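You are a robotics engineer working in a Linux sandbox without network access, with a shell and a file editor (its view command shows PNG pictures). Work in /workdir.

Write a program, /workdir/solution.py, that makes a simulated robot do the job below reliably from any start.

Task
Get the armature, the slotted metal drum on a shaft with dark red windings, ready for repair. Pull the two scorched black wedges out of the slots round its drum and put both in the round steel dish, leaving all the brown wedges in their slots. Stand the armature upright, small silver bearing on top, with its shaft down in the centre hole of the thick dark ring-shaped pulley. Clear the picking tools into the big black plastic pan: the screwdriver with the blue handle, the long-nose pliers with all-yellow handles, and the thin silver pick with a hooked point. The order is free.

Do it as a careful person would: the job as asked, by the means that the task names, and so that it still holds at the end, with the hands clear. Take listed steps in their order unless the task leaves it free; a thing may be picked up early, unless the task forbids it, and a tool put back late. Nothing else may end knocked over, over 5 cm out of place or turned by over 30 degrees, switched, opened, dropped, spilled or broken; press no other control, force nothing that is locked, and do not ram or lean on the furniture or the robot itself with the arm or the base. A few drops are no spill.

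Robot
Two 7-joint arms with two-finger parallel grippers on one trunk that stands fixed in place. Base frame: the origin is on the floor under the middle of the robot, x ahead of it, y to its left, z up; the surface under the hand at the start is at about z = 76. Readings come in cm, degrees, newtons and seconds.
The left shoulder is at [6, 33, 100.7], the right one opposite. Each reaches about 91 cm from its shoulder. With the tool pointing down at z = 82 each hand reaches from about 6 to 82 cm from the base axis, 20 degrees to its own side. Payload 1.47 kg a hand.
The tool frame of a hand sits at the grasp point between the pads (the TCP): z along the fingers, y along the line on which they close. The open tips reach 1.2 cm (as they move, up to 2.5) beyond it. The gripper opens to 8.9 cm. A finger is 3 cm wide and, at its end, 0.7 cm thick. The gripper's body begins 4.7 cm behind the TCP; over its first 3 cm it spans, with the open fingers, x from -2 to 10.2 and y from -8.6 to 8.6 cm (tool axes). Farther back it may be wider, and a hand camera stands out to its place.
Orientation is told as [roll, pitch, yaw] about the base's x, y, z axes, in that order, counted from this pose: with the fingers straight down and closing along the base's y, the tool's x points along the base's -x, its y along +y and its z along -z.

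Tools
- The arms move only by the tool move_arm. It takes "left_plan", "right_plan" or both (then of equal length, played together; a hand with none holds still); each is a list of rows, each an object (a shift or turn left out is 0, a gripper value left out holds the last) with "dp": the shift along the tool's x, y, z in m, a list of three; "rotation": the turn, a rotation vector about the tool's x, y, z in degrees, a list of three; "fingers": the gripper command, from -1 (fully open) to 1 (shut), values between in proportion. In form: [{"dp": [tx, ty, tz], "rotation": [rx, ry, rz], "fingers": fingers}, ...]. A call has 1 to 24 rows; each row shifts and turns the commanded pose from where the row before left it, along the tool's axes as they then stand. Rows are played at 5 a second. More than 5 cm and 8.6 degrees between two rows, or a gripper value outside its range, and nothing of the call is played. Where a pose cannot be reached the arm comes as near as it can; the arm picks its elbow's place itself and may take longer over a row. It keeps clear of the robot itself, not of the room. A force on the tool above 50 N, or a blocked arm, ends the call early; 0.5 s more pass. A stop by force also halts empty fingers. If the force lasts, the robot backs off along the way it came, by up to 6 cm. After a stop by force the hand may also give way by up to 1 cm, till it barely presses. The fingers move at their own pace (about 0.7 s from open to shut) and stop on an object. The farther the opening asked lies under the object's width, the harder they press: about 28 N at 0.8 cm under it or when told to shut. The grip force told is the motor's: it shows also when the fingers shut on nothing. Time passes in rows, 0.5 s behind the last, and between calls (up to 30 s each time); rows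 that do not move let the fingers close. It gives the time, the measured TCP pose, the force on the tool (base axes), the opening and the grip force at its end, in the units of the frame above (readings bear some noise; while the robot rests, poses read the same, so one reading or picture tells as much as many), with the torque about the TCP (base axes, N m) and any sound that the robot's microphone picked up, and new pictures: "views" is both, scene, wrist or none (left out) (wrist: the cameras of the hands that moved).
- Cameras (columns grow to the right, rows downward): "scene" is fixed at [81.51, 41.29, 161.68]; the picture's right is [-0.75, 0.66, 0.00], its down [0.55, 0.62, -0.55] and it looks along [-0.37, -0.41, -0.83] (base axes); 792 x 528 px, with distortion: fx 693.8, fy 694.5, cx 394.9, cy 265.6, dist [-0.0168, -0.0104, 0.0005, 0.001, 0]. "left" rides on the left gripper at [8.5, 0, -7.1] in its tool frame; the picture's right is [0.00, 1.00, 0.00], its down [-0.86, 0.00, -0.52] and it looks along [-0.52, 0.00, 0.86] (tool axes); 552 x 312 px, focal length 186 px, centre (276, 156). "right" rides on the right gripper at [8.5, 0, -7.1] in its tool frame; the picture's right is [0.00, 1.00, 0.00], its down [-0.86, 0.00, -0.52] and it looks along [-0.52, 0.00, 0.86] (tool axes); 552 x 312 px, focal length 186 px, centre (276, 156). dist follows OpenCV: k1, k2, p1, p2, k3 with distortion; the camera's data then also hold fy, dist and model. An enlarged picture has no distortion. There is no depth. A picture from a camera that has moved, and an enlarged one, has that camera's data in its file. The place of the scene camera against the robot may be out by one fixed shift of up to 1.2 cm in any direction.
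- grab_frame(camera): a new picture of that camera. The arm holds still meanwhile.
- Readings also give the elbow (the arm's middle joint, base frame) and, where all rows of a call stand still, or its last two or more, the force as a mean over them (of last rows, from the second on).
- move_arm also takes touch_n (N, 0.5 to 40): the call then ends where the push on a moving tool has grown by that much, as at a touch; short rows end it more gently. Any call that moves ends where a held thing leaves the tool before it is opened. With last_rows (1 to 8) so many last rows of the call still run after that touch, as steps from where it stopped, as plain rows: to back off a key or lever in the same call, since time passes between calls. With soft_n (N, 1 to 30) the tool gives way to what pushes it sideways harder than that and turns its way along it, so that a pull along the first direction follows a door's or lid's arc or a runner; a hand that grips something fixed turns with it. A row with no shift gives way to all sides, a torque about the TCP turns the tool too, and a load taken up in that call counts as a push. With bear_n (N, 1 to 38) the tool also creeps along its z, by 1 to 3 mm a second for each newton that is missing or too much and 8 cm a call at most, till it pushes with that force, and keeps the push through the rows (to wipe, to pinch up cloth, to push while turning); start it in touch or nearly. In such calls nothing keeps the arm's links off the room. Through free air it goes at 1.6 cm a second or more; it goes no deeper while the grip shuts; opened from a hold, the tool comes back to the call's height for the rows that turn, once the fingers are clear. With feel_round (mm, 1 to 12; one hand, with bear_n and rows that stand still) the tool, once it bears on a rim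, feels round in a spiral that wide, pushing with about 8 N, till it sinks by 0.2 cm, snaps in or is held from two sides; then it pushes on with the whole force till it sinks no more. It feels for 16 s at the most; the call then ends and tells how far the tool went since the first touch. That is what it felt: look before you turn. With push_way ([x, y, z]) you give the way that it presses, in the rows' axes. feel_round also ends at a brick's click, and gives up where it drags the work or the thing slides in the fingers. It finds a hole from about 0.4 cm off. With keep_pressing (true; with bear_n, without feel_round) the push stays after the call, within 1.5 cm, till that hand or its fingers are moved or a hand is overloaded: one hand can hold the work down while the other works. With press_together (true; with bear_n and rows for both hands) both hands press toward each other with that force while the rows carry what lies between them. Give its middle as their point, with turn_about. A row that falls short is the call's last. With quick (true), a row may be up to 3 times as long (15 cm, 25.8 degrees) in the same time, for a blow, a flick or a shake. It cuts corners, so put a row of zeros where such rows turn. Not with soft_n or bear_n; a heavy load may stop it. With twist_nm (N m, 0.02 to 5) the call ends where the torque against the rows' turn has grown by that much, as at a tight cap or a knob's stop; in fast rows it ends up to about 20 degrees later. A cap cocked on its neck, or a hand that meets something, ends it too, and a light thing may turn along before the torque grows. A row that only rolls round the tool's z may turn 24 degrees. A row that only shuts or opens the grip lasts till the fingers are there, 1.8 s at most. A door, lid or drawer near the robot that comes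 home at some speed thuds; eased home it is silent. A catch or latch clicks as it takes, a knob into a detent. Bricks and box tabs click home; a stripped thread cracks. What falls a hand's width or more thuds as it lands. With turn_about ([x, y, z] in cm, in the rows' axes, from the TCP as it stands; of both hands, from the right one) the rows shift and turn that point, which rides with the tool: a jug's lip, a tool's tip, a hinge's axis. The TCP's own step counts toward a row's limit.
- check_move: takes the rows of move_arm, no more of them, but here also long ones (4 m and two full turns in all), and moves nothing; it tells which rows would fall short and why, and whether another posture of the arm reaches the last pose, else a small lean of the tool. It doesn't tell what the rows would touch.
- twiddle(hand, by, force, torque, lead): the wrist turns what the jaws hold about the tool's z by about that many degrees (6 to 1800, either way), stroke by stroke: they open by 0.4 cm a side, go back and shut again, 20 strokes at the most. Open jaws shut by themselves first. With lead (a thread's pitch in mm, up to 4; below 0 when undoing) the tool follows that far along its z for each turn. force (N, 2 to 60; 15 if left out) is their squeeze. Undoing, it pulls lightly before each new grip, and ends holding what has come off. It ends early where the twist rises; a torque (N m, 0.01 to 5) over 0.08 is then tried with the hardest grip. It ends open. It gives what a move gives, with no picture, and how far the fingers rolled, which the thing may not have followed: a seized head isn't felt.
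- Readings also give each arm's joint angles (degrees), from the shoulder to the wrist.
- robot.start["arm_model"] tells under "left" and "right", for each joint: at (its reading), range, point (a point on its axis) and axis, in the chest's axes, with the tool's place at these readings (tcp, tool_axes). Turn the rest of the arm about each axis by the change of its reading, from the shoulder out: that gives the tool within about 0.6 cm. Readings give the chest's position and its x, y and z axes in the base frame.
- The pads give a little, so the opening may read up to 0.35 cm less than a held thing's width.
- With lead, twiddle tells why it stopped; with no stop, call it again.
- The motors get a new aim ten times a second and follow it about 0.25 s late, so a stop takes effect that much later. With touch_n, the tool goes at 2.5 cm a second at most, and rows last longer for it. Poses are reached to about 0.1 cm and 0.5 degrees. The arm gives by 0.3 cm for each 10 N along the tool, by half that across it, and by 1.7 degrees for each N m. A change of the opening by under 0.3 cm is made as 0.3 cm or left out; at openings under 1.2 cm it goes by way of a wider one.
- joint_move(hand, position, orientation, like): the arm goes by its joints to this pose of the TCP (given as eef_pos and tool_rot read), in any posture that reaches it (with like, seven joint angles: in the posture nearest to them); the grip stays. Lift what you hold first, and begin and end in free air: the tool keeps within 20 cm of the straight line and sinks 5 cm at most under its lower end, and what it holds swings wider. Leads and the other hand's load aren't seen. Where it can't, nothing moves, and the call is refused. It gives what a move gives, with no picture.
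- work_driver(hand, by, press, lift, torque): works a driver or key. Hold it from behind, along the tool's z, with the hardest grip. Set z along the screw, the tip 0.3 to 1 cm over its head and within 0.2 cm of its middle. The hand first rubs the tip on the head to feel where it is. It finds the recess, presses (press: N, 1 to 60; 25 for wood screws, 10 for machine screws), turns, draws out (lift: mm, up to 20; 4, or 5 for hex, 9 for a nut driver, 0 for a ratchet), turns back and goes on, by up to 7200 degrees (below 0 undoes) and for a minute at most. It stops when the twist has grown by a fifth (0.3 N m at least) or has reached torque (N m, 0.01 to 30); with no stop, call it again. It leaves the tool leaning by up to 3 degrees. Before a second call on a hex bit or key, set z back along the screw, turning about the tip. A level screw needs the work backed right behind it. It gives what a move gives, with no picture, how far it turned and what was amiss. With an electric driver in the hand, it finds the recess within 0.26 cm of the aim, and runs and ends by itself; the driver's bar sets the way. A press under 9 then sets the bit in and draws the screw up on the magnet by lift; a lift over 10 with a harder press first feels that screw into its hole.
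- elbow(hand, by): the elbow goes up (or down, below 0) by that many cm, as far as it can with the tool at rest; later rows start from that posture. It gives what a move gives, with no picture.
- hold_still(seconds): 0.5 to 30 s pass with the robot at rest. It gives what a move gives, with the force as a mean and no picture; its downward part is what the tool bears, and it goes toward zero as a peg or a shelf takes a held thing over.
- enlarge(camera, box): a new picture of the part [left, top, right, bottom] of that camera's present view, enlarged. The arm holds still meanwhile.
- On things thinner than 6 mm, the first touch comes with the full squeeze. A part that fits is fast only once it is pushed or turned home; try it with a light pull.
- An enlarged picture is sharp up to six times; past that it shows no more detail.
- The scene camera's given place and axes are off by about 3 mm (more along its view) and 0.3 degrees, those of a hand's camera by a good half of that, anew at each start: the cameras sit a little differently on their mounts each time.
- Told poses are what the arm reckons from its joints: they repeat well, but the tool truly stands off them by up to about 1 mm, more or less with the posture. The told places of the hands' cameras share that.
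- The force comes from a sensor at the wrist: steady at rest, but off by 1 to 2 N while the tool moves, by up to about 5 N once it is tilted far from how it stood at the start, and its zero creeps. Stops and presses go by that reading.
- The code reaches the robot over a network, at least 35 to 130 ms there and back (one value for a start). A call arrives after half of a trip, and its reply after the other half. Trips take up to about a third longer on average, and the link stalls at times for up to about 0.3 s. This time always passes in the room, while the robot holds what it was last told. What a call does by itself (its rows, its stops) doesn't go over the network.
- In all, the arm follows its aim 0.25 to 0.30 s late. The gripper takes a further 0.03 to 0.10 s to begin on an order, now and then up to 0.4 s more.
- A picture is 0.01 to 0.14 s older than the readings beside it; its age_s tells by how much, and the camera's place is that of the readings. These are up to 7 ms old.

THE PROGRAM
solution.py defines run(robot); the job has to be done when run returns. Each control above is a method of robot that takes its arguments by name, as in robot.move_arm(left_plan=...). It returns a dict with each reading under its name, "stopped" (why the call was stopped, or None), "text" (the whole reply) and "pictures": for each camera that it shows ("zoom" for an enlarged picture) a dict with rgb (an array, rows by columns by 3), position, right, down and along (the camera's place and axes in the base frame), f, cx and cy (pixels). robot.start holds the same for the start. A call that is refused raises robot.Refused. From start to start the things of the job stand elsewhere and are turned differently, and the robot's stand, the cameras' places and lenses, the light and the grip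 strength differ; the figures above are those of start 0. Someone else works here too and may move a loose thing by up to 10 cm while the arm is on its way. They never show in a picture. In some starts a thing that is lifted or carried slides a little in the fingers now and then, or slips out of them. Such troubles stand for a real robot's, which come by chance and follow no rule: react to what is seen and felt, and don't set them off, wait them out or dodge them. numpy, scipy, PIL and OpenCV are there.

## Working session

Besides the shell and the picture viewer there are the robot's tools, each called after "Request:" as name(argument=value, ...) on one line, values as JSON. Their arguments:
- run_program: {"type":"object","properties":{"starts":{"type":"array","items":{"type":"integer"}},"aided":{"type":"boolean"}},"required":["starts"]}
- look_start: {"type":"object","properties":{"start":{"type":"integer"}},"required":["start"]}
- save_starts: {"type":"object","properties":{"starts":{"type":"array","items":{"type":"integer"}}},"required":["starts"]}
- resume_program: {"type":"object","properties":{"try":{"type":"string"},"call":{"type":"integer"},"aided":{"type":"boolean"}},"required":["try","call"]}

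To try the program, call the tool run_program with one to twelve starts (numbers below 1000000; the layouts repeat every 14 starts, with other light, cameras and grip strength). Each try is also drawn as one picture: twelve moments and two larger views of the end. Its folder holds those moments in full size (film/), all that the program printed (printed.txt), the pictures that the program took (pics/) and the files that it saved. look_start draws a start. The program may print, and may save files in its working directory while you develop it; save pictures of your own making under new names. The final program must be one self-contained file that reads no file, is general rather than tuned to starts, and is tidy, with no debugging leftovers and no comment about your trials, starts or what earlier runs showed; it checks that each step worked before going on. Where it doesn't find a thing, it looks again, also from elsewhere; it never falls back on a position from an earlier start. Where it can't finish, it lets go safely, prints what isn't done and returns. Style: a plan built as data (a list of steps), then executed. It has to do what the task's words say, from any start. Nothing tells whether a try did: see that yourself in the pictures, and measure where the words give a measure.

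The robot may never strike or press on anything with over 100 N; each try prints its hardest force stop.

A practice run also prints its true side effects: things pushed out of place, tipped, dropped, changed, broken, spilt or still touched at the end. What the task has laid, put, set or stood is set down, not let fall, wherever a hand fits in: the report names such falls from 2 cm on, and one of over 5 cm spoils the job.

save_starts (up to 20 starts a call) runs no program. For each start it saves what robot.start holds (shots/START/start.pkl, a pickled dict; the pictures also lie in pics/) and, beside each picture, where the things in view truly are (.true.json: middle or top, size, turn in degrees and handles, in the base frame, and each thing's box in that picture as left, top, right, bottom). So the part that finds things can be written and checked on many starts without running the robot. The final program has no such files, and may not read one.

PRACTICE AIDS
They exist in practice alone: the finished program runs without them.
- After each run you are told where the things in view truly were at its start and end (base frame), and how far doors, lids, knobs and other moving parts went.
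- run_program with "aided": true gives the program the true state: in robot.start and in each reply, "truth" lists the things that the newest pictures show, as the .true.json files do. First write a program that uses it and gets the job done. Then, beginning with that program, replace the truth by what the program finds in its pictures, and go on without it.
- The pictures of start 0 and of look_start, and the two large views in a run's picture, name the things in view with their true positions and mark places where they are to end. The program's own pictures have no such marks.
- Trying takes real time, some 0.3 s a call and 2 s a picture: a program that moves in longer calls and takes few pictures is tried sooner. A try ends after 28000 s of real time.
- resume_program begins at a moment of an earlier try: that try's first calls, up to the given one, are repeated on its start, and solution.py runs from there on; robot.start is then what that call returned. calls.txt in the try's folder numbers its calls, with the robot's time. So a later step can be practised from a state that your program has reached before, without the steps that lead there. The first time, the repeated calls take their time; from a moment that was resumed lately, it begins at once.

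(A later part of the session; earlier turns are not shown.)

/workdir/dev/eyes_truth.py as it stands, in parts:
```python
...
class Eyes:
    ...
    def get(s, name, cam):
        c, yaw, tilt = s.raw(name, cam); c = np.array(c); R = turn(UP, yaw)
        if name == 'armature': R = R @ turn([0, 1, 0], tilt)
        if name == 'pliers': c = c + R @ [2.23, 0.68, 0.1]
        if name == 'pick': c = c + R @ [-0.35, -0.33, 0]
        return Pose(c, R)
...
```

```bash
cd /workdir && cat src/c_rig.py src/e_job.py dev/eyes_truth.py dev/dbg.py; tail -40 solution.py
```

```text
# --------------------------------------------------------------------------- moving the robot

TABLE = 76.0
CLUTTER_TOP = TABLE + 14.0      # nothing within reach on the bench stands taller
CRUISE = TABLE + 23.0           # TCP height at which a hand may swing about freely

Route = namedtuple("Route", "hand poses cost detail", defaults=(0.0, None))


class Rig:
    """The robot, with its latest readings and with moves in the base frame."""

    def __init__(self, robot):
        self.robot = robot
        self.now = robot.start
        self.arms = {hand: Arm(robot.start, hand) for hand in SIDE}

    def pose(self, hand):
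        R = Rotation.from_euler("xyz", self.now[hand + "_tool_rot"], degrees=True).as_matrix()
        return Pose(np.array(self.now[hand + "_eef_pos"], float), R @ TOOL_DOWN)

    def posture(self, hand):
        return np.radians([self.now[hand + "_joint angles"]])

    def opening(self, hand):
        return self.now[hand + "_grip_width"]

    def force(self, hand):
        return np.array(self.now[hand + "_ft_force"], float)

    def call(self, control, **arguments):
        try:
            return getattr(self.robot, control)(**arguments)
        except self.robot.Refused as refusal:
            raise Setback(f"{control} was refused: {refusal}") from None

    def play(self, hand, rows, **options):
        self.now = self.call("move_arm", **{hand + "_plan": rows}, **options)
        return self.now["stopped"]

    def slide(self, hand, poses, step=4.0, swing=8.0, **options):
        """Go straight from pose to pose; gives the reason if the way was cut short."""
        here, rows = self.pose(hand), []
        for pose in subdivide(here, poses, step, swing):
            rows.append({"dp": ((pose.p - here.p) @ here.R / 100).tolist(),
                         "rotation": turn_between(here.R, pose.R).tolist()})
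            here = pose
        for first in range(0, len(rows), 24):
            stopped = self.play(hand, rows[first:first + 24], **options)
            if stopped:
                return stopped
        return None

    def is_at(self, hand, pose, within=0.6):
        here = self.pose(hand)
        return np.linalg.norm(here.p - pose.p) < within and np.linalg.norm(turn_between(here.R, pose.R)) < 3

    def move(self, hand, poses, **options):
        """Like slide, but the last pose has to be reached."""
        stopped = self.slide(hand, poses, **options)
        if not stopped and not self.is_at(hand, poses[-1]):
            stopped = self.slide(hand, poses[-1:], **options)
        if stopped or not self.is_at(hand, poses[-1]):
            raise Setback(f"the {hand} hand did not arrive: {stopped or 'out of reach'}")

    def set_opening(self, hand, opening, **options):
        row = {"fingers": float(np.clip(1 - 2 * opening / FULL_OPENING, -1, 1))}
        self.play(hand, [row, row], **options)
        return self.opening(hand)

    def rest(self, hand):
        """The steady force on a hand."""
        self.now = self.call("hold_still", seconds=0.5)
        return self.force(hand)

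    def best(self, routes):
        """The easiest of the routes, and the posture to begin it in."""
        found, lowest = None, 60.0
        for route in sorted(routes, key=lambda route: route.cost):
            arm = self.arms[route.hand]
            if route.cost >= lowest or arm.overreach(route.poses) > 0:
                continue
            q = arm.postures(route.poses[0])
            if len(q):
                change = np.abs(q - self.posture(route.hand)).max(axis=1)
                cost = route.cost + arm.follow(q, route.poses)[0] + 0.3 * change
                if cost.min() < lowest:
                    found, lowest = (route, q[cost.argmin()]), cost.min()
        if found is None:
            raise Setback("no way within reach")
        return found

    def clearance(self, hand, q):
        """The least room that postures leave to the clutter and to the other arm."""
        centres, radii = self.arms[hand].balls(q)
        others, other_radii = self.arms[OTHER[hand]].balls(self.posture(OTHER[hand]))
        gaps = np.linalg.norm(centres[:, :, None] - others[0], axis=3) - radii[:, None] - other_radii
        return min(gaps.min(), (centres[..., 2] - radii).min() - CLUTTER_TOP)

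    def swing_to(self, hand, q):
        """Go by the joints to a posture, through a halfway posture if the direct way is not clear."""
        arm, start = self.arms[hand], self.posture(hand)[0]
        fractions = np.linspace(0, 1, 16)[:, None]
        ways = [[q]]
        for lift in (15, 35):
            ways.append([(start + q) / 2 - np.radians([0, lift, 0, 0, 0, 0, 0]), q])
        needed = min(0.0, self.clearance(hand, np.array([start, q])) - 0.5)
        for way in ways:
            legs = [a + fractions * (b - a) for a, b in zip([start] + way, way)]
            if self.clearance(hand, np.vstack(legs)) < needed:
                continue
            try:
                for goal in way:
                    tcp, R = (value[0] for value in arm.forward(goal[None])[:2])
                    angles = Rotation.from_matrix(R @ TOOL_DOWN).as_euler("xyz", degrees=True)
                    self.now = self.call("joint_move", hand=hand, position=tcp.tolist(),
                                         orientation=angles.tolist(), like=np.degrees(goal).tolist())
                return
            except Setback:
                continue
        raise Setback(f"no clear way for the {hand} arm")

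    def rise(self, hand):
        here = self.pose(hand)
        if here.p[2] < CRUISE - 1:
            self.slide(hand, [raised(here, CRUISE)])

    def begin(self, routes):
        """Choose among the routes and bring its empty hand to the first pose, in a posture fit for the rest."""
        route, q = self.best(routes)
        self.rise(route.hand)
        self.swing_to(route.hand, q)
        self.move(route.hand, route.poses[:1])
        return route

    def park(self, hand):
        """Take an empty hand out of the way, to its own side."""
        pose = Pose(np.array([22.0, 62.0 * SIDE[hand], CRUISE + 8]), leaning(60 * SIDE[hand], 0))
        if not self.is_at(hand, pose):
            self.begin([Route(hand, [pose])])


# --------------------------------------------------------------------------- the work

Grip = namedtuple("Grip", "along width opening depth middle")
GRIPS = {   # where along a tool it is taken, its width there, the opening to come with, tip depth under its axis
    "screwdriver": Grip(-5.6, 2.6, 3.7, 0.8, 0.0),
    "pliers": Grip(-3.2, 3.7, 5.0, 0.6, -2.2),
    "pick": Grip(1.9, 0.85, 2.4, 0.35, 0.6),
}
LANES = {"screwdriver": 1.8, "pliers": -2.4, "pick": 3.2}     # across the pan, from its middle
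CARRY = TABLE + 8.0         # finger tips with a light thing in them pass the rims at this height
FINGER_WIDTH = 3.0
SEATED = PULLEY_TOP + 2.2   # height of the armature's middle when it stands in the pulley


def pinch(point, R, opening):
    """The pose that has the lowest corner of the finger tips level with point, and their middle over it."""
    sag = FINGER_WIDTH / 2 * abs(R[2, 0])
    return Pose(point + sag * UP - tip_reach(opening) * R[:, 2] + 0.4 * FINGER_WIDTH * R[2, 0] * R[:, 0] * [1, 1, 0], R)


class Job:
    def __init__(self, robot):
        self.rig = Rig(robot)
        self.eyes = Eyes(self.rig)
        self.failed = []

    # ----- shared moves

    def start_on(self, routes):
        """Clear the way and begin the best route, shunning those that went wrong before."""
        routes = [route._replace(cost=route.cost + 4 * self.failed.count((route.hand, route.detail))) for route in routes]
        route, _ = self.rig.best(routes)
        self.rig.park(OTHER[route.hand])
        self.failed.append((route.hand, route.detail))
        return self.rig.begin([route])

    def feel(self, hand, pose, force=3.0):
        """Creep to a pose; gives how far short of it a touch ended the move."""
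        self.rig.slide(hand, [pose], step=0.3, touch_n=force)
        return float(np.linalg.norm(self.rig.pose(hand).p - pose.p))

    def clasp(self, hand, width, slack):
        got = self.rig.set_opening(hand, 0)
        if abs(got - width) > slack:
            raise Setback(f"the fingers closed to {got:.2f} cm, not on something {width} cm wide")

    def carry(self, hand, poses, width, **options):
        stopped = self.rig.slide(hand, poses, **options)
        LOG('carry', stopped, self.rig.opening(hand), self.rig.pose(hand).p, self.rig.force(hand))
        if self.rig.opening(hand) < 0.4 * width:
            raise Setback("it slipped out of the fingers")
        if stopped or not self.rig.is_at(hand, poses[-1]):
            raise Setback(f"the carry fell short: {stopped or 'out of reach'}")

    # ----- tools

    def tool_grasp(self, name, tool, way, lean):
        grip = GRIPS[name]
        R = leaning(azimuth_of(tool.R[:, 0]) + way, lean)
        return pinch(tool.p + grip.along * tool.R[:, 0] - grip.depth * UP, R, grip.width)

    def tool_carry(self, name, tool, grasp, pan, yaw):
        middle = tool.p + GRIPS[name].middle * tool.R[:, 0]
        rise = (CARRY - tool.p[2] + GRIPS[name].depth) * UP
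        lifted, middle = shifted(grasp, rise), middle + rise
        goal = at_height(pan.p + LANES[name] * pan.R[:, 1], middle[2])
        inward = np.array([min(0.0, goal[0] + 12 - middle[0]), 0, 0])
        return [lifted, shifted(lifted, inward)] + swung(shifted(lifted, inward), middle + inward, yaw, goal)

    def tool_routes(self, name, tool, pan):
        routes = []
        for hand, way, lean, end in itertools.product(SIDE, (0, 180), (0, 18, -15), (0, 180)):
            grasp = self.tool_grasp(name, tool, way, lean)
            for yaw in both_ways(azimuth_of(pan.R[:, 0]) + end - azimuth_of(tool.R[:, 0])):
                carry = self.tool_carry(name, tool, grasp, pan, yaw)
                poses = [raised(grasp, CRUISE), grasp] + carry + [shifted(carry[-1], -7.5 * UP)]
                cost = abs(yaw) / 90 + {0: 0.5, 18: 0, -15: 6}[lean]
                routes.append(Route(hand, poses, cost, (name, way, lean, round(yaw))))
        return routes

    def clear_tool(self, name):
        rig, grip = self.rig, GRIPS[name]
        tool, pan = self.eyes.locate(name), self.eyes.locate("pan")
        route = self.start_on(self.tool_routes(name, tool, pan))
        hand, (_, way, lean, yaw) = route.hand, route.detail
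        LOG(route.hand, route.detail, route.cost, J(rig, hand))
        rig.set_opening(hand, grip.opening)
        rig.move(hand, [shifted(route.poses[1], 6 * UP)])
        tool = self.eyes.confirm(name, hand)
        grasp = self.tool_grasp(name, tool, way, lean)
        rig.move(hand, [shifted(grasp, 3 * UP)])
        short = self.feel(hand, grasp)
        LOG('short', short)
        if short > grip.depth - 0.1:
            raise Setback("the fingers met something on the way down")
        if short > 0.15:
            rig.slide(hand, [shifted(rig.pose(hand), 0.08 * UP)])
        self.clasp(hand, grip.width, 0.5)
        LOG('clasp', rig.opening(hand))
        carry = self.tool_carry(name, tool, rig.pose(hand), pan, yaw)
        self.carry(hand, carry, grip.width, step=2.5)
        self.eyes.confirm("pan", hand)
        short = self.feel(hand, shifted(carry[-1], -8.5 * UP), 2.5)
        LOG('down', short, rig.pose(hand).p, rig.opening(hand))
        rig.set_opening(hand, grip.width + 1.0)
        rig.rise(hand)

    # ----- armature

    def drum_grasp(self, armature, toward, slant, flip):
        """Fingers on the two sides of the drum; the hand lies toward that side of it, slant off its axis."""
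        axis = armature.R[:, 2]
        toward = frame(axis, toward)[:, 0]
        s = np.radians(slant)
        back, across = np.cos(s) * axis + np.sin(s) * toward, np.sin(s) * axis - np.cos(s) * toward
        tips = armature.p - 0.13 * axis - 1.1 * back + 0.4 * across
        return Pose(tips + tip_reach(7.6) * back, frame(-back, across if flip else -across))

    def armature_carry(self, armature, grasp, pulley, yaw, slant, flip, toward):
        lifted = shifted(grasp, 4.5 * UP)
        middle = armature.p + 4.5 * UP
        poses = [lifted] + swung(lifted, middle, yaw, middle + 2 * UP)
        facing = turn(UP, yaw) @ toward
        above = Pose(at_height(middle, SEATED + 4.6), np.eye(3))
        poses.append(self.drum_grasp(above, facing, slant, flip))
        poses.append(self.drum_grasp(Pose(at_height(pulley.p, SEATED + 4.6), np.eye(3)), facing, slant, flip))
        return poses

    def stand_armature(self):
        rig = self.rig
        armature, pulley = self.eyes.locate("armature"), self.eyes.locate("pulley")
        toward = -unit(armature.R[:, 2] * [1, 1, 0])
        wanted = azimuth_of(rig.arms["right"].shoulder - pulley.p) + 10
        routes = []
        for hand, slant, flip, off in itertools.product(SIDE, (45, 53), (True, False), (0, -10, 10, -40, -80)):
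            grasp = self.drum_grasp(armature, UP, slant, flip)
            for yaw in both_ways(wanted + off - azimuth_of(toward)):
                carry = self.armature_carry(armature, grasp, pulley, yaw, slant, flip, toward)
                poses = [raised(grasp, CRUISE), backed(grasp, 7), grasp] + carry + [shifted(carry[-1], -4.6 * UP)]
                routes.append(Route(hand, poses, abs(off) / 5 + abs(yaw) / 90 + 3 * (not flip), (slant, flip, round(yaw))))
        route = self.start_on(routes)
        hand, (slant, flip, yaw) = route.hand, route.detail
        LOG(route.hand, route.detail, route.cost, J(rig, hand))
        rig.set_opening(hand, FULL_OPENING)
        rig.move(hand, route.poses[1:2])
        armature = self.eyes.confirm("armature", hand)
        grasp = self.drum_grasp(armature, UP, slant, flip)
        rig.move(hand, [backed(grasp, 5)])
        if self.feel(hand, grasp) > 0.4:
            raise Setback("the fingers met something on the way down")
        self.clasp(hand, 7.6, 0.4)
        LOG('clasp', rig.opening(hand))
        carry = self.armature_carry(armature, grasp, pulley, yaw, slant, flip, toward)
        self.carry(hand, carry, 7.6, step=1.5, swing=6)
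        LOG(J(rig, hand), self.eyes.raw('armature', hand))
        self.eyes.confirm("pulley", hand)
        short = self.feel(hand, shifted(carry[-1], -5.2 * UP), 4)
        LOG('down', short, rig.opening(hand))
        rig.set_opening(hand, FULL_OPENING)
        rig.move(hand, [backed(rig.pose(hand), 7)], step=1.5)
        rig.rise(hand)

    def pull_wedge(self, held):
        rig = self.rig
        armature, dish = self.eyes.locate("armature"), self.eyes.locate("dish")
        out = self.eyes.wedges(armature)[0]
        LOG('wedge az', azimuth_of(-out))
        if held:
            routes = []
            for bearing, tilt, flip in itertools.product((-50, -60, -70, -80), (50, 60), (True, False)):
                R = leaning(bearing, tilt)
                hold = Pose(armature.p + 3.7 * UP + 1.5 * R[:, 0] - 2.2 * R[:, 2], R if flip else rolled(R))
                routes.append(Route("left", [raised(backed(hold, 7), CRUISE), backed(hold, 7), hold], abs(bearing + 75) / 5 + 10 * flip, (bearing, tilt, flip)))
            holder = self.start_on(routes)
            LOG(holder.detail, J(rig, 'left'))
            rig.set_opening("left", 4.2)
        hand = "right"
        back = unit(out + UP)
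        grasp = Pose(armature.p + 3.55 * out + 1.15 * UP + 2.5 * back, frame(-back, UP))
        clear = shifted(grasp, 1.5 * UP + 5 * out)
        goal = Pose(at_height(dish.p, CARRY + 2.5), leaning(azimuth_of(-out), 0))
        poses = [raised(backed(grasp, 6), CRUISE), backed(grasp, 6), grasp, shifted(grasp, 1.5 * UP), clear, goal, shifted(goal, -7 * UP)]
        rig.begin([Route(hand, poses)])
        rig.set_opening(hand, 1.5)
        if held:
            rig.move("left", holder.poses[1:2])
            LOG('hold short', self.feel("left", holder.poses[2]))
            self.clasp("left", 2.4, 0.4)
            LOG(rig.opening('left'), rig.force('left'))
        rig.move(hand, [backed(grasp, 6), backed(grasp, 1.2)])
        save(rig.robot.enlarge(camera=hand, box=[184, 130, 368, 234])['pictures']['zoom'], 'w%d' % rig.now['time_s'])
        short = self.feel(hand, backed(grasp, -0.4), 1.5)
        rig.slide(hand, [backed(rig.pose(hand), 0.12)])
        self.clasp(hand, 0.2, 0.15)
        LOG('short', short, rig.opening(hand), rig.force(hand), J(rig, hand))
        save(rig.robot.enlarge(camera='left', box=[184, 104, 368, 208])['pictures']['zoom'], 'wl%d' % rig.now['time_s'])
        here = rig.pose(hand)
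        for k in range(1, 9):
            rig.slide(hand, [shifted(here, 0.12 * k * UP)]); LOG('  pull', rig.force(hand), rig.force('left'))
        self.carry(hand, poses[3:6], 0.15, step=2.5)
        self.eyes.confirm("dish", hand)
        short = self.feel(hand, shifted(goal, -8.5 * UP), 1.5)
        LOG('down', short, rig.pose(hand).p, rig.opening(hand))
        rig.set_opening(hand, 1.6)
        rig.rise(hand)

    def withdraw(self):
        for hand in SIDE:
            if self.rig.pose(hand).p[2] < CRUISE - 1:
                self.rig.set_opening(hand, min(FULL_OPENING, self.rig.opening(hand) + 1.6))
                self.rig.slide(hand, [backed(self.rig.pose(hand), 6)], step=1.5)
                self.rig.rise(hand)

PULLEY_TOP = 80.1
def LOG(*a): print(*[np.round(x, 2) if isinstance(x, (float, np.ndarray)) else x for x in a], file=open('log.txt', 'a'))
NAMES = dict(pliers='long nose pliers', pick='hook pick', pan='drain pan', dish='steel parts dish', pulley='pulley bore')
class Eyes:
    def __init__(s, rig): s.rig = rig; s.known = {}; s.rawv = {}; s.note(rig.robot.start)
    def note(s, r):
        s.seen = r['truth']
        for t in r['truth']:
            if 'yaw' in t and 'wedge' not in t['name'] and t['name'] not in ('wire scrap', 'screw'):
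                c = np.array(t.get('centre', t.get('top'))); o = s.rawv.get(t['name'])
                if o and np.linalg.norm(np.array(o.get('centre', o.get('top'))) - c) > 0.5: LOG('   MOVED', t['name'], o.get('centre', o.get('top')), o['yaw'], '->', c, t['yaw'], t.get('tilt'), 't', r['time_s'] if 'time_s' in r else '')
                s.rawv[t['name']] = t
    def raw(s, name, hand):
        s.note(s.rig.robot.grab_frame(camera=hand)); t = s.rawv[NAMES.get(name, name)]
        return t.get('centre', t.get('top')), t['yaw'], t.get('tilt')
    def get(s, name, cam):
        c, yaw, tilt = s.raw(name, cam); c = np.array(c); R = turn(UP, yaw)
        if name == 'armature': R = R @ turn([0, 1, 0], tilt)
        if name == 'pliers': c = c + R @ [2.23, 0.68, 0.1]
        if name == 'pick': c = c + R @ [-0.35, -0.33, 0]
        return Pose(c, R)
    def locate(s, name):
        s.known[name] = s.get(name, 'scene'); return s.known[name]
    def confirm(s, name, hand):
        old = s.known[name]; s.known[name] = new = s.get(name, hand)
        if np.linalg.norm(old.p - new.p) > 1.5: LOG('!!! moved', name, s.rig.pose(hand).p)
        if np.linalg.norm(old.p - new.p) > 1.5 and name not in ('pan', 'dish', 'pulley'): raise Setback('moved')
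        return new
    def wedges(s, arm):
        for cam in ('scene', 'right', 'left'):
            s.note(s.rig.robot.grab_frame(camera=cam))
            w = [np.array(t['centre']) - arm.p for t in s.seen if t['name'] == 'scorched slot wedge']
            w = [unit(x * [1, 1, 0]) for x in w if np.linalg.norm(x) < 5]
            if w: return w
        raise Setback('no wedge')

import pickle, time
def save(pic, name):
    pickle.dump(pic, open(name + '.pkl', 'wb')); cv2.imwrite(name + '.png', pic['rgb'][..., ::-1])
def J(rig, h): return np.round(np.degrees(rig.posture(h)[0])).astype(int).tolist()
        rig.set_opening(hand, 1.5)
        if held:
            rig.move("left", holder.poses[1:2])
            LOG('hold short', self.feel("left", holder.poses[2]))
            self.clasp("left", 2.4, 0.4)
            LOG(rig.opening('left'), rig.force('left'))
        rig.move(hand, [backed(grasp, 6), backed(grasp, 1.2)])
        save(rig.robot.enlarge(camera=hand, box=[184, 130, 368, 234])['pictures']['zoom'], 'w%d' % rig.now['time_s'])
        short = self.feel(hand, backed(grasp, -0.4), 1.5)
        rig.slide(hand, [backed(rig.pose(hand), 0.12)])
        self.clasp(hand, 0.2, 0.15)
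        LOG('short', short, rig.opening(hand), rig.force(hand), J(rig, hand))
        save(rig.robot.enlarge(camera='left', box=[184, 104, 368, 208])['pictures']['zoom'], 'wl%d' % rig.now['time_s'])
        here = rig.pose(hand)
        for k in range(1, 9):
            rig.slide(hand, [shifted(here, 0.12 * k * UP)]); LOG('  pull', rig.force(hand), rig.force('left'))
        self.carry(hand, poses[3:6], 0.15, step=2.5)
        self.eyes.confirm("dish", hand)
        short = self.feel(hand, shifted(goal, -8.5 * UP), 1.5)
        LOG('down', short, rig.pose(hand).p, rig.opening(hand))
        rig.set_opening(hand, 1.6)
        rig.rise(hand)

    def withdraw(self):
        for hand in SIDE:
            if self.rig.pose(hand).p[2] < CRUISE - 1:
                self.rig.set_opening(hand, min(FULL_OPENING, self.rig.opening(hand) + 1.6))
                self.rig.slide(hand, [backed(self.rig.pose(hand), 6)], step=1.5)
                self.rig.rise(hand)

def run(robot):
    job = Job(robot)
    for f, a in [(job.stand_armature, ()), (job.pull_wedge, (True,)), (job.pull_wedge, (False,)), (job.clear_tool, ('pick',)), (job.clear_tool, ('screwdriver',)), (job.clear_tool, ('pliers',))]:
        for k in range(3):
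            LOG('==', f.__name__, a, job.rig.now['time_s'])
            try:
                f(*a); job.withdraw(); break
            except Setback as e:
                LOG('SETBACK', e); job.withdraw()
    job.rig.park('left'); job.rig.park('right'); job.eyes.raw('pan', 'scene')
```

```bash
cd /workdir && cat runs/008_start10/log.txt | cut -c1-170; echo ------; cat runs/008_start11/log.txt | cut -c1-170 | head -40; grep -h MOVED runs/008_*/log.txt | grep -v -E "armature|pliers|pick|screwdriver" | head
```

```text
== stand_armature () 0.0
left (53, True, 174) 1.93 [3, 46, 36, 53, -25, 88, -101]
clasp 7.59
carry None 7.59 [79.99 12.9  87.55] [-0.4 -0.2 -5.6]
   MOVED armature [67.7, 10.2, 80.2] -132.0 -> [80.2 13.1 86.7] 42.0 4 t 
[37, 58, -20, 63, -44, 50, 97] ([80.2, 13.1, 86.7], 42.0, 4)
down 0.84 7.59
== pull_wedge (True,) 38.2
   MOVED armature [80.2, 13.1, 86.7] 42.0 -> [80.3 13.1 82.3] 42.0 0 t 
wedge az 23.63
(-70, 50, False) [-10, 44, 16, 66, 42, 59, 91]
hold short 0.02
2.28 [ 0.3 -1.   2.5]
short 0.3 0.17 [-1.2  0.8 -0.1] [31, 58, 1, 68, -31, 11, 36]
  pull [ 0.1  1.  -2.4] [ 0.5 -0.9  0.6]
  pull [-0.1  0.7 -0.5] [-0.2 -0.6  1.2]
  pull [-0.1  0.4 -0.4] [ 0.5 -0.1  0.7]
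  pull [-0.1  0.4 -0.2] [ 0.4 -0.1  0.7]
  pull [-0.2  0.4 -0.2] [ 0.4 -0.1  0.4]
  pull [-0.1  0.3 -0.5] [ 0.6 -0.2  0.6]
  pull [ 0.   0.5 -0.3] [ 0.5 -0.2  0.5]
  pull [-0.2  0.4 -0.2] [ 0.4 -0.2  0.6]
carry stopped in row 16 (right hand): the held thing left the tool; the commanded pose is now the measured one 0.0 [ 53.19 -14.64  86.57] [0.  0.3 0. ]
SETBACK it slipped out of the fingers
== pull_wedge (True,) 84.7
wedge az 79.99
(-70, 60, False) [-20, 44, 26, 72, 49, 56, 82]
SETBACK no way within reach
== pull_wedge (True,) 90.8
wedge az 79.99
(-80, 60, False) [-18, 59, 30, 48, 36, 72, 87]
SETBACK no way within reach
== pull_wedge (False,) 94.5
wedge az 79.99
SETBACK no way within reach
== pull_wedge (False,) 94.5
wedge az 79.99
SETBACK no way within reach
== pull_wedge (False,) 94.5
wedge az 79.99
SETBACK no way within reach
== clear_tool ('pick',) 94.5
left ('pick', 0, 18, -18) 0.2 [-4, 17, 21, 99, -1, 48, -17]
short 0.13
clasp 0.89
carry None 0.89 [39.32 42.23 86.82] [ 0.2 -0.5 -0.4]
   MOVED hook pick [64.7, 16.9, 76.9] -32.0 -> [38.8 43.4 84.3] -50.0 0 t 
down 0.95 [39.35 42.23 79.31] 0.89
== clear_tool ('screwdriver',) 123.2
   MOVED hook pick [38.8, 43.4, 84.3] -50.0 -> [38.9 43.4 76.8] -50.0 0 t 
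SETBACK no way within reach
== clear_tool ('screwdriver',) 123.2
SETBACK no way within reach
== clear_tool ('screwdriver',) 123.2
SETBACK no way within reach
== clear_tool ('pliers',) 123.2
SETBACK no way within reach
== clear_tool ('pliers',) 123.2
SETBACK no way within reach
== clear_tool ('pliers',) 123.2
SETBACK no way within reach
------
== stand_armature () 0.0
SETBACK no way within reach
== stand_armature () 0.0
SETBACK no way within reach
== stand_armature () 0.0
SETBACK no way within reach
== pull_wedge (True,) 0.0
wedge az 175.91
(-70, 60, False) [-10, 47, 21, 69, -128, -52, -97]
SETBACK no way within reach
== pull_wedge (True,) 11.7
wedge az 175.91
(-70, 50, False) [17, 51, -23, 56, -110, -68, -89]
SETBACK no way within reach
== pull_wedge (True,) 15.7
wedge az 175.91
(-80, 60, False) [-16, 28, 31, 97, 59, 51, 72]
SETBACK no way within reach
== pull_wedge (False,) 23.7
wedge az 175.91
SETBACK no way within reach
== pull_wedge (False,) 23.7
wedge az 175.91
SETBACK no way within reach
== pull_wedge (False,) 23.7
wedge az 175.91
SETBACK no way within reach
== clear_tool ('pick',) 23.7
left ('pick', 0, 18, -28) 0.31 [7, 23, 20, 90, -7, 50, -4]
short 3.11
SETBACK the fingers met something on the way down
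== clear_tool ('pick',) 37.3
   MOVED armature [67.7, 0.2, 80.2] -132.0 -> [69.2 -1.2 80.2] -127.0 53 t 
left ('pick', 0, 0, -28) 0.81 [25, 41, -2, 54, 1, 84, -8]
short 0.07
clasp 0.87
carry None 0.87 [38.44 -7.03 86.51] [ 0.2 -0.2 -0.1]
   MOVED hook pick [64.7, 6.9, 76.9] -32.0 -> [37.9 -5.6 84.5] -60.0 1 t 
down 0.94 [38.52 -7.09 78.92] 0.87
== clear_tool ('screwdriver',) 64.5
```

View /workdir/start0/pics/000_scene.png

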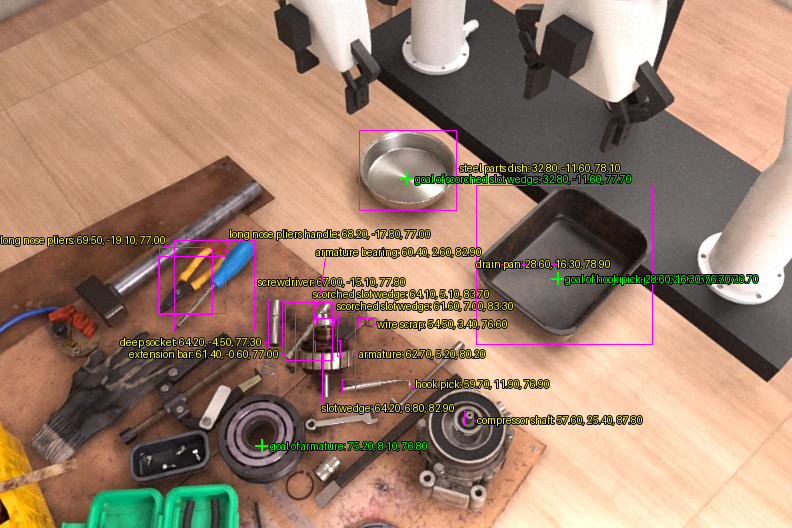

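```bash
cd /workdir && ls shots/0 shots/0/pics && python3 - <<'E'
import json,glob,pickle,numpy as np
for n in range(20):
    T={}
    for f in glob.glob(f'shots/{n}/pics/*.true.json'):
        d=json.load(open(f))
        d=d if isinstance(d,list) else d.get('things',d.get('truth'))
        for t in d: T.setdefault(t['name'],t)
    s=pickle.load(open(f'shots/{n}/start.pkl','rb'))
    g=lambda k:(T[k].get('centre',T[k].get('top')),T[k].get('yaw')) if k in T else None
    print(n,'arm',g('armature'),'dish',g('steel parts dish'),'pan',g('drain pan'),'cam',np.round(s['pictures']['scene']['position']), 'sh',np.round(s['chest position'],1), round(s['pictures']['scene']['f']))
print(json.dumps(list(T.values()))[:5000])
E
```

```text
shots/0:
pics
start.pkl

shots/0/pics:
000_left.json
000_left.png
000_left.true.json
000_right.json
000_right.png
000_right.true.json
000_scene.json
000_scene.png
000_scene.true.json
0 arm ([62.7, 5.2, 80.2], -132.0) dish ([32.8, -11.6, 78.1], 37.0) pan ([28.6, 16.3, 78.9], -176.0) cam [ 82.  41. 162.] sh [ -0.   -0.  100.7] 694
1 arm ([62.7, 0.2, 80.2], -132.0) dish ([31.1, -40.3, 78.1], -18.0) pan ([30.7, -9.6, 78.9], -2.0) cam [117.  16. 128.] sh [ -0.   -0.  100.7] 576
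2 arm ([62.7, 5.2, 80.2], -132.0) dish ([35.9, -14.0, 78.1], -19.0) pan ([31.1, 25.3, 78.9], 52.0) cam [117.  -3. 145.] sh [ -0.    0.  100.7] 669
3 arm ([62.7, -4.8, 80.2], -132.0) dish ([34.4, -23.5, 78.1], -46.0) pan ([33.3, 24.6, 78.9], -89.0) cam [ 97.  56. 144.] sh [  0.    0.  100.7] 694
4 arm ([62.7, 5.2, 80.2], -132.0) dish ([39.5, -8.4, 78.1], 104.0) pan ([28.7, 25.3, 78.9], -93.0) cam [ 81.  54. 161.] sh [ -0.   -0.  100.7] 694
5 arm ([67.7, 5.2, 80.2], -132.0) dish ([45.3, -31.9, 78.1], -3.0) pan ([34.1, -4.2, 78.9], -75.0) cam [ 67.  35. 161.] sh [  0.   -0.  100.7] 686
6 arm ([62.7, 5.2, 80.2], -132.0) dish ([36.8, -12.0, 78.1], 7.0) pan ([33.5, 12.3, 78.9], -80.0) cam [ 58.   2. 177.] sh [  0.   -0.  100.7] 694
7 arm ([62.7, 0.2, 80.2], -132.0) dish ([38.5, -24.5, 78.1], -83.0) pan ([30.8, 20.9, 78.9], -163.0) cam [ 70.  51. 161.] sh [  0.    0.  100.7] 694
8 arm ([62.7, 5.2, 80.2], -132.0) dish ([33.1, -14.8, 78.1], 59.0) pan ([27.7, 17.6, 78.9], -84.0) cam [110.   6. 151.] sh [ -0.   -0.  100.7] 621
9 arm ([62.7, 5.2, 80.2], -132.0) dish ([38.9, -19.1, 78.1], -174.0) pan ([29.0, 33.1, 78.9], -111.0) cam [118.  20. 152.] sh [  0.    0.  100.7] 677
10 arm ([67.7, 10.2, 80.2], -132.0) dish ([43.1, -28.2, 78.1], -20.0) pan ([36.2, 40.8, 78.9], -50.0) cam [110.  30. 173.] sh [ -0.   -0.  100.7] 662
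11 arm ([67.7, 0.2, 80.2], -132.0) dish ([40.1, -37.0, 78.1], 112.0) pan ([35.0, -7.5, 78.9], -60.0) cam [118.  23. 126.] sh [ -0.    0.  100.7] 580
12 arm ([62.7, 0.2, 80.2], -132.0) dish ([32.1, -38.9, 78.1], 85.0) pan ([33.7, 6.3, 78.9], -72.0) cam [118.  -3. 145.] sh [  0.   -0.  100.7] 694
13 arm ([62.7, 5.2, 80.2], -132.0) dish ([42.2, -38.0, 78.1], -90.0) pan ([33.1, 28.7, 78.9], -75.0) cam [111.  35. 158.] sh [ -0.    0.  100.7] 690
14 arm ([62.7, 5.2, 80.2], -132.0) dish ([32.8, -11.6, 78.1], 37.0) pan ([28.6, 16.3, 78.9], -176.0) cam [113.   6. 147.] sh [  0.   -0.  100.7] 620
15 arm ([62.7, 0.2, 80.2], -132.0) dish ([31.1, -40.3, 78.1], -18.0) pan ([30.7, -9.6, 78.9], -2.0) cam [ 97. -20. 163.] sh [ -0.   -0.  100.7] 593
16 arm ([62.7, 5.2, 80.2], -132.0) dish ([35.9, -14.0, 78.1], -19.0) pan ([31.1, 25.3, 78.9], 52.0) cam [111. -18. 147.] sh [  0.    0.  100.7] 612
17 arm ([62.7, -4.8, 80.2], -132.0) dish ([34.4, -23.5, 78.1], -46.0) pan ([33.3, 24.6, 78.9], -89.0) cam [ 98.  43. 157.] sh [ -0.   -0.  100.7] 694
18 arm ([62.7, 5.2, 80.2], -132.0) dish ([39.5, -8.4, 78.1], 104.0) pan ([28.7, 25.3, 78.9], -93.0) cam [ 97.  45. 154.] sh [  0.   -0.  100.7] 694
19 arm ([67.7, 5.2, 80.2], -132.0) dish ([45.3, -31.9, 78.1], -3.0) pan ([34.1, -4.2, 78.9], -75.0) cam [ 95.  54. 120.] sh [  0.    0.  100.7] 674
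[{"name": "scorched slot wedge", "centre": [69.1, 5.2, 83.7], "size": [0.4, 0.3, 2.0], "yaw": -132.0, "tilt": 53, "foot_top_z": [82.9, 84.4], "box": [322, 388, 329, 409]}, {"name": "steel parts dish", "centre": [45.3, -31.9, 78.1], "size": [15.0, 14.6, 4.2], "yaw": -3.0, "tilt": 0, "foot_top_z": [76.0, 80.2], "box": [296, 240, 392, 293]}, {"name": "armature", "centre": [67.7, 5.2, 80.2], "size": [7.6, 7.6, 11.0], "yaw": -132.0, "tilt": 53, "foot_top_z": [73.9, 86.5], "box": [299, 369, 380, 484]}, {"name": "pulley bore", "top": [80.2, 8.1, 76.8], "size": [3.5, 3.5], "yaw": -90.0}, {"name": "screwdriver", "centre": [72.0, -15.1, 77.8], "size": [15.7, 2.6, 2.6], "yaw": 17.0, "tilt": 0, "foot_top_z": [76.5, 79.1], "box": [159, 333, 279, 401]}, {"name": "drain pan", "centre": [34.1, -4.2, 78.9], "size": [22.0, 16.0, 5.8], "yaw": -75.0, "tilt": 0, "foot_top_z": [76.0, 81.8], "box": [428, 258, 622, 372]}, {"name": "long nose pliers", "centre": [74.5, -19.1, 77.0], "size": [12.1, 3.0, 1.0], "yaw": 14.0, "tilt": 0, "foot_top_z": [76.5, 77.5], "box": [149, 341, 231, 391]}, {"name": "hook pick", "centre": [64.7, 11.9, 76.9], "size": [8.9, 1.6, 0.9], "yaw": -32.0, "tilt": 0, "foot_top_z": [76.5, 77.4], "box": [357, 470, 452, 483]}, {"name": "compressor shaft", "centre": [62.6, 25.4, 87.8], "moves": "turns", "axis": [0.0, 0.0, 1.0], "pivot": [62.6, 25.4, 87.5], "now": -0.0, "shut_open": [0.0, 360.0], "box": [528, 436, 542, 463]}, {"name": "socket wrench", "centre": [58.4, 15.0, 76.8], "size": [12.7, 2.0, 1.2], "yaw": 4.0, "tilt": 0, "foot_top_z": [76.2, 77.4], "box": [420, 475, 473, 504]}, {"name": "armature bearing", "centre": [65.4, 2.6, 82.9], "moves": "turns", "axis": [-0.54, -0.59, 0.6], "pivot": [65.4, 2.6, 82.8], "now": -0.0, "shut_open": [0.0, 360.0], "box": [335, 374, 359, 387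]}, {"name": "slot wedge", "centre": [68.3, 7.5, 82.8], "size": [0.4, 0.3, 2.0], "yaw": -132.0, "tilt": 53, "foot_top_z": [82.0, 83.5], "box": [343, 405, 349, 427]}, {"name": "compressor", "centre": [63.0, 26.1, 82.0], "size": [11.8, 14.3, 11.0], "yaw": -90.0, "tilt": 0, "foot_top_z": [76.5, 87.5], "box": [453, 437, 607, 535]}, {"name": "wire scrap", "centre": [59.5, 3.4, 76.6], "size": [2.5, 0.9, 0.2], "yaw": -82.0, "tilt": 0, "foot_top_z": [76.5, 76.7], "box": [390, 413, 407, 424]}]
```

```bash
cd /workdir && cat dev/base.py dev/t4.py dev/mont.py; python3 dev/mont.py /tmp/m.png 3 660 shots/{1,2,3,4,5,6,7,8,9}/pics/000_scene.png; ls runs/008_start10 runs/006_start0
```

```text
import numpy as np, cv2, pickle
from scipy.spatial.transform import Rotation as Rot
R0 = np.diag([-1., 1., -1.])
def unit(v):
    v = np.asarray(v, float); return v / np.linalg.norm(v)
def rot_of(rpy): return Rot.from_euler('xyz', rpy, degrees=True).as_matrix() @ R0
def rpy_of(R): return Rot.from_matrix(R @ R0).as_euler('xyz', degrees=True)
def frame(z, x):
    z = unit(z); x = np.asarray(x, float); x = unit(x - z * (x @ z))
    return np.column_stack([x, np.cross(z, x), z])
def project(cam, P):
    d = np.asarray(P, float) - cam['position']
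    x, y, z = d @ cam['right'], d @ cam['down'], d @ cam['along']
    x, y = x / z, y / z
    if 'dist' in cam:
        k1, k2, p1, p2, k3 = cam['dist']; r2 = x*x + y*y
        g = 1 + k1*r2 + k2*r2**2 + k3*r2**3
        x, y = x*g + 2*p1*x*y + p2*(r2 + 2*x*x), y*g + p1*(r2 + 2*y*y) + 2*p2*x*y
    return np.stack([cam['cx'] + cam['f']*x, cam['cy'] + cam.get('fy', cam['f'])*y], -1)
class Bot:
    def __init__(s, robot):
        s.r = robot; s.last = robot.start; s.n = 0
    def pose(s, h): return np.array(s.last[h + '_eef_pos']), rot_of(s.last[h + '_tool_rot'])
    def rows(s, h, p, R, step=4.5, turn=8.0, fingers=None):
        p0, Ra = s.pose(h)
        rv = Rot.from_matrix(Ra.T @ R).as_rotvec()
        n = int(max(1, np.ceil(np.linalg.norm(p - p0) / step), np.ceil(np.degrees(np.linalg.norm(rv)) / turn)))
        out = []
        for i in range(n):
            Ri = Ra @ Rot.from_rotvec(rv * i / n).as_matrix()
            row = {'dp': (Ri.T @ (p - p0) / n / 100).tolist(), 'rotation': np.degrees(rv / n).tolist()}
            if fingers is not None: row['fingers'] = fingers
            out.append(row)
        return out
    def go(s, h, p, R, step=4.5, turn=8.0, fingers=None, **kw):
        p = np.asarray(p, float)
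        rows = s.rows(h, p, R, step, turn, fingers)
        for i in range(0, len(rows), 24):
            s.last = s.r.move_arm(**{h + '_plan': rows[i:i+24]}, **kw)
            if s.last['stopped']: print('STOP', s.last['stopped']); break
        q, Q = s.pose(h)
        print(h, 'goal', np.round(p, 2), 'err', np.round(q - p, 2), round(float(np.degrees(Rot.from_matrix(Q.T @ R).magnitude())), 2), 'F', s.last[h + '_ft_force'], 'w', s.last[h + '_grip_width'], 'J', s.last[h + '_joint angles'])
        return s.last
    def grip(s, h, f, n=1):
        s.last = s.r.move_arm(**{h + '_plan': [{'fingers': f}] * n})
        print(h, 'grip', f, s.last[h + '_grip_width'], s.last[h + '_finger_force'], s.last[h + '_ft_force'])
    def cam(s, h):
        if h == 'scene': return s.r.start['pictures']['scene']
        p, R = s.pose(h)
        return dict(position=p + R @ [8.5, 0, -7.1], right=R[:, 1], down=R @ unit([-0.855, 0, -0.5187]), along=R @ unit([-0.5187, 0, 0.855]), f=185.9, cx=276, cy=156)
    def zoom(s, h, P, k=6, name=None):
        c = s.cam(h); u, v = project(c, P)
        W, H = (792, 528) if h == 'scene' else (552, 312)
        w, hh = W / k, H / k
        l = float(np.clip(u - w / 2, 0, W - w)); t = float(np.clip(v - hh / 2, 0, H - hh))
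        r = s.r.enlarge(camera=h, box=[l, t, l + w, t + hh])
        z = r['pictures']['zoom']
        s.save(z, name); return z
    def save(s, z, name):
        if name:
            cv2.imwrite(name + '.png', z['rgb'][..., ::-1]); pickle.dump(z, open(name + '.pkl', 'wb'))
    def shot(s, h, name=None):
        z = s.r.grab_frame(camera=h)['pictures'][h]; s.save(z, name); return z
def look_pose(P, d, dist, x_hint):
    """tool pose whose camera looks along d at P from dist; the picture's up is toward x_hint"""
    C = frame(d, x_hint)
    Ct = frame([-0.5187, 0, 0.855], [0.855, 0, 0.5187])
    R = C @ Ct.T
    return np.asarray(P) - unit(d) * dist - R @ [8.5, 0, -7.1], R
def fcmd(w): return float(np.clip(1 - 2 * w / 8.88, -1, 1))
def truth(r, name):
    return [t for t in r.get('truth', []) if t['name'] == name]
Z = np.array([0, 0, 1.])
def hdir(az): return np.array([np.cos(np.radians(az)), np.sin(np.radians(az)), 0])
def tilted(az, tilt, top):
    t = np.radians(tilt); z = hdir(az) * np.sin(t) - Z * np.cos(t)
    x = hdir(az) * np.cos(t) + Z * np.sin(t)
    return frame(z, x if top else -x)
exec(open('dev/base.py').read())
def ortho(pic,c,yaw,size,ppc):
    u=hdir(yaw); v=hdir(yaw-90)
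    X,Y=np.meshgrid((np.arange(size[0]*ppc)+.5)/ppc-size[0]/2,(np.arange(size[1]*ppc)+.5)/ppc-size[1]/2)
    P=np.array(c)+X[...,None]*u+Y[...,None]*v
    uv=(project(pic,P)-0.5).astype(np.float32)
    im=cv2.remap(pic['rgb'][...,::-1].copy(),uv[...,0],uv[...,1],cv2.INTER_CUBIC)
    for i in range(-size[0]//2,size[0]//2+1):
        for j in range(-size[1]//2,size[1]//2+1):
            cv2.circle(im,(int((i+size[0]/2)*ppc),int((j+size[1]/2)*ppc)),3 if i==0 and j==0 else 1,(0,255,0),-1)
    return im
L=lambda n: pickle.load(open('runs/'+n+'.pkl','rb'))
a=ortho(L('006_start0/b_0'),[71.5,-17.9,77.3],14,(16,8),50)
b=ortho(L('002_start0/z_scene_tools'),[67,-15.1,77.8],17,(16,8),50)
c=ortho(L('002_start0/z_r_pick'),[59.7,11.9,76.9],-32,(10,4),80)
d=ortho(L('006_start0/c_0'),[59.7,11.9,76.9],-32,(10,4),80)
e=ortho(L('006_start0/e_0'),[75.2,8.1,80.1],0,(16,4),50)
f=ortho(L('006_start0/b_0'),[67,-15.1,77.8],17,(16,4),50)
cv2.imwrite('pics/a.png',np.vstack([np.hstack([a,b]),np.hstack([c,d]),np.hstack([e,f])]))
import sys, cv2, numpy as np
out=sys.argv[1]; cols=int(sys.argv[2]); W=int(sys.argv[3]); fs=sys.argv[4:]
ims=[]
for f in fs:
    im=cv2.imread(f)
    if im is None: print('missing',f); continue
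    im=cv2.resize(im,(W,int(im.shape[0]*W/im.shape[1])),interpolation=cv2.INTER_CUBIC if W>im.shape[1] else cv2.INTER_AREA)
    cv2.putText(im,'/'.join(f.split('/')[-2:])[-40:],(4,14),0,0.45,(0,255,255),1)
    ims.append(im)
H=max(i.shape[0] for i in ims)
rows=(len(ims)+cols-1)//cols
M=np.zeros((rows*H,cols*W,3),np.uint8)
for i,im in enumerate(ims): M[(i//cols)*H:(i//cols)*H+im.shape[0],(i%cols)*W:(i%cols+1)*W]=im
cv2.imwrite(out,M)
runs/006_start0:
a.pkl
a.png
b.pkl
b.png
b_0.pkl
b_0.png
c.pkl
c.png
c_0.pkl
c_0.png
calls.txt
d.pkl
d.png
e.pkl
e.png
e_0.pkl
e_0.png
film
film.png
pics
printed.txt
s.pkl
s.png
solution.py

runs/008_start10:
calls.txt
film
film.png
log.txt
pics
printed.txt
solution.py
w61.pkl
w61.png
wl65.pkl
wl65.png
```

View /tmp/m.png

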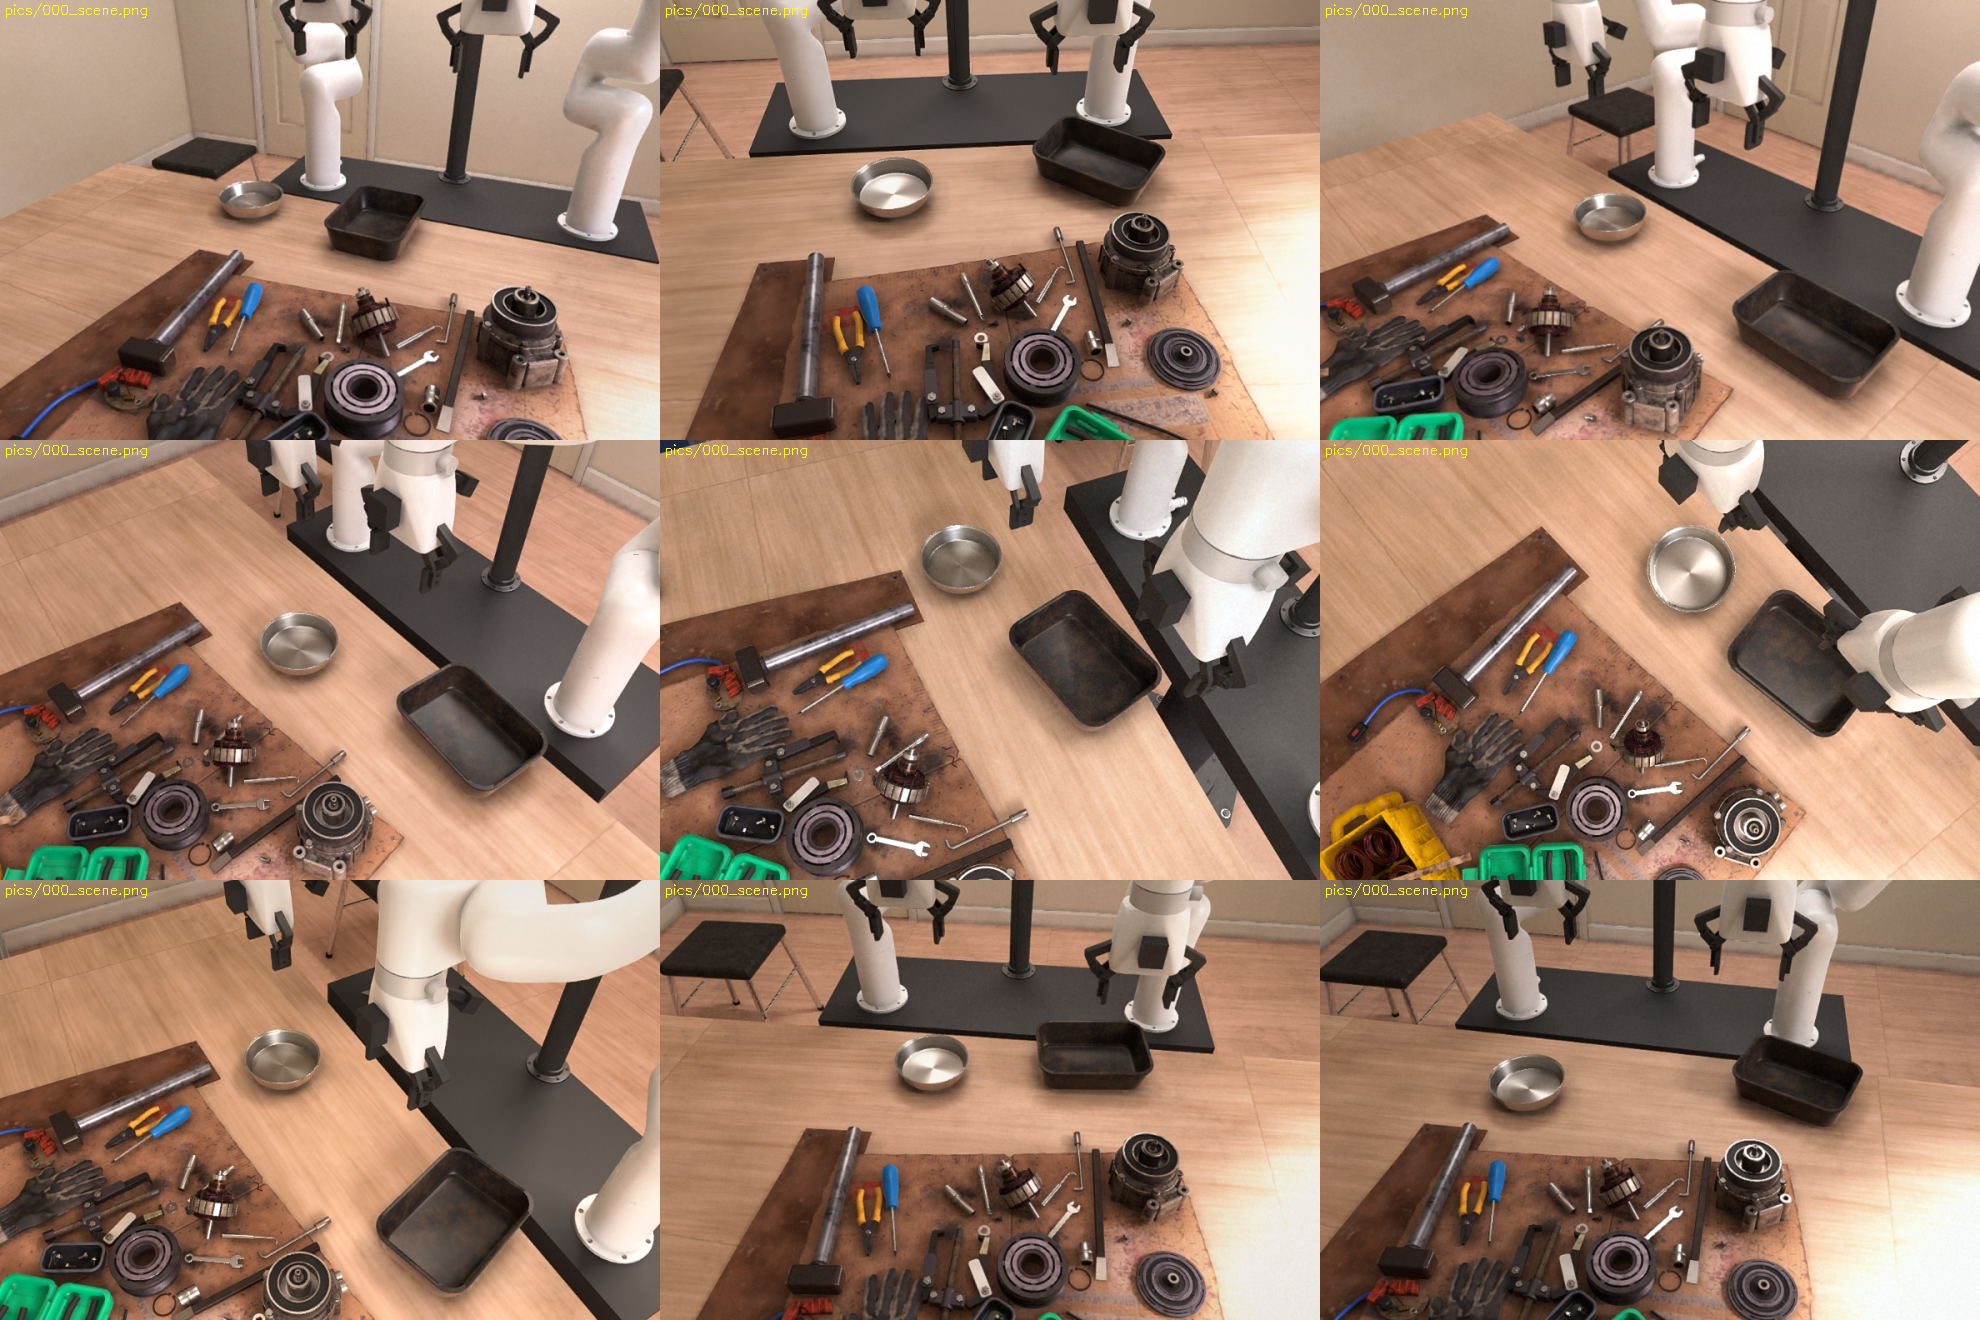

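```bash
cd /workdir && python3 dev/mont.py /tmp/m2.png 3 552 runs/006_start0/{a,b,b_0,c,c_0,d,e,e_0}.png runs/008_start10/w61.png runs/008_start10/wl65.png $(ls runs/008_start3/w*.png)
```

```text
(no output)
```

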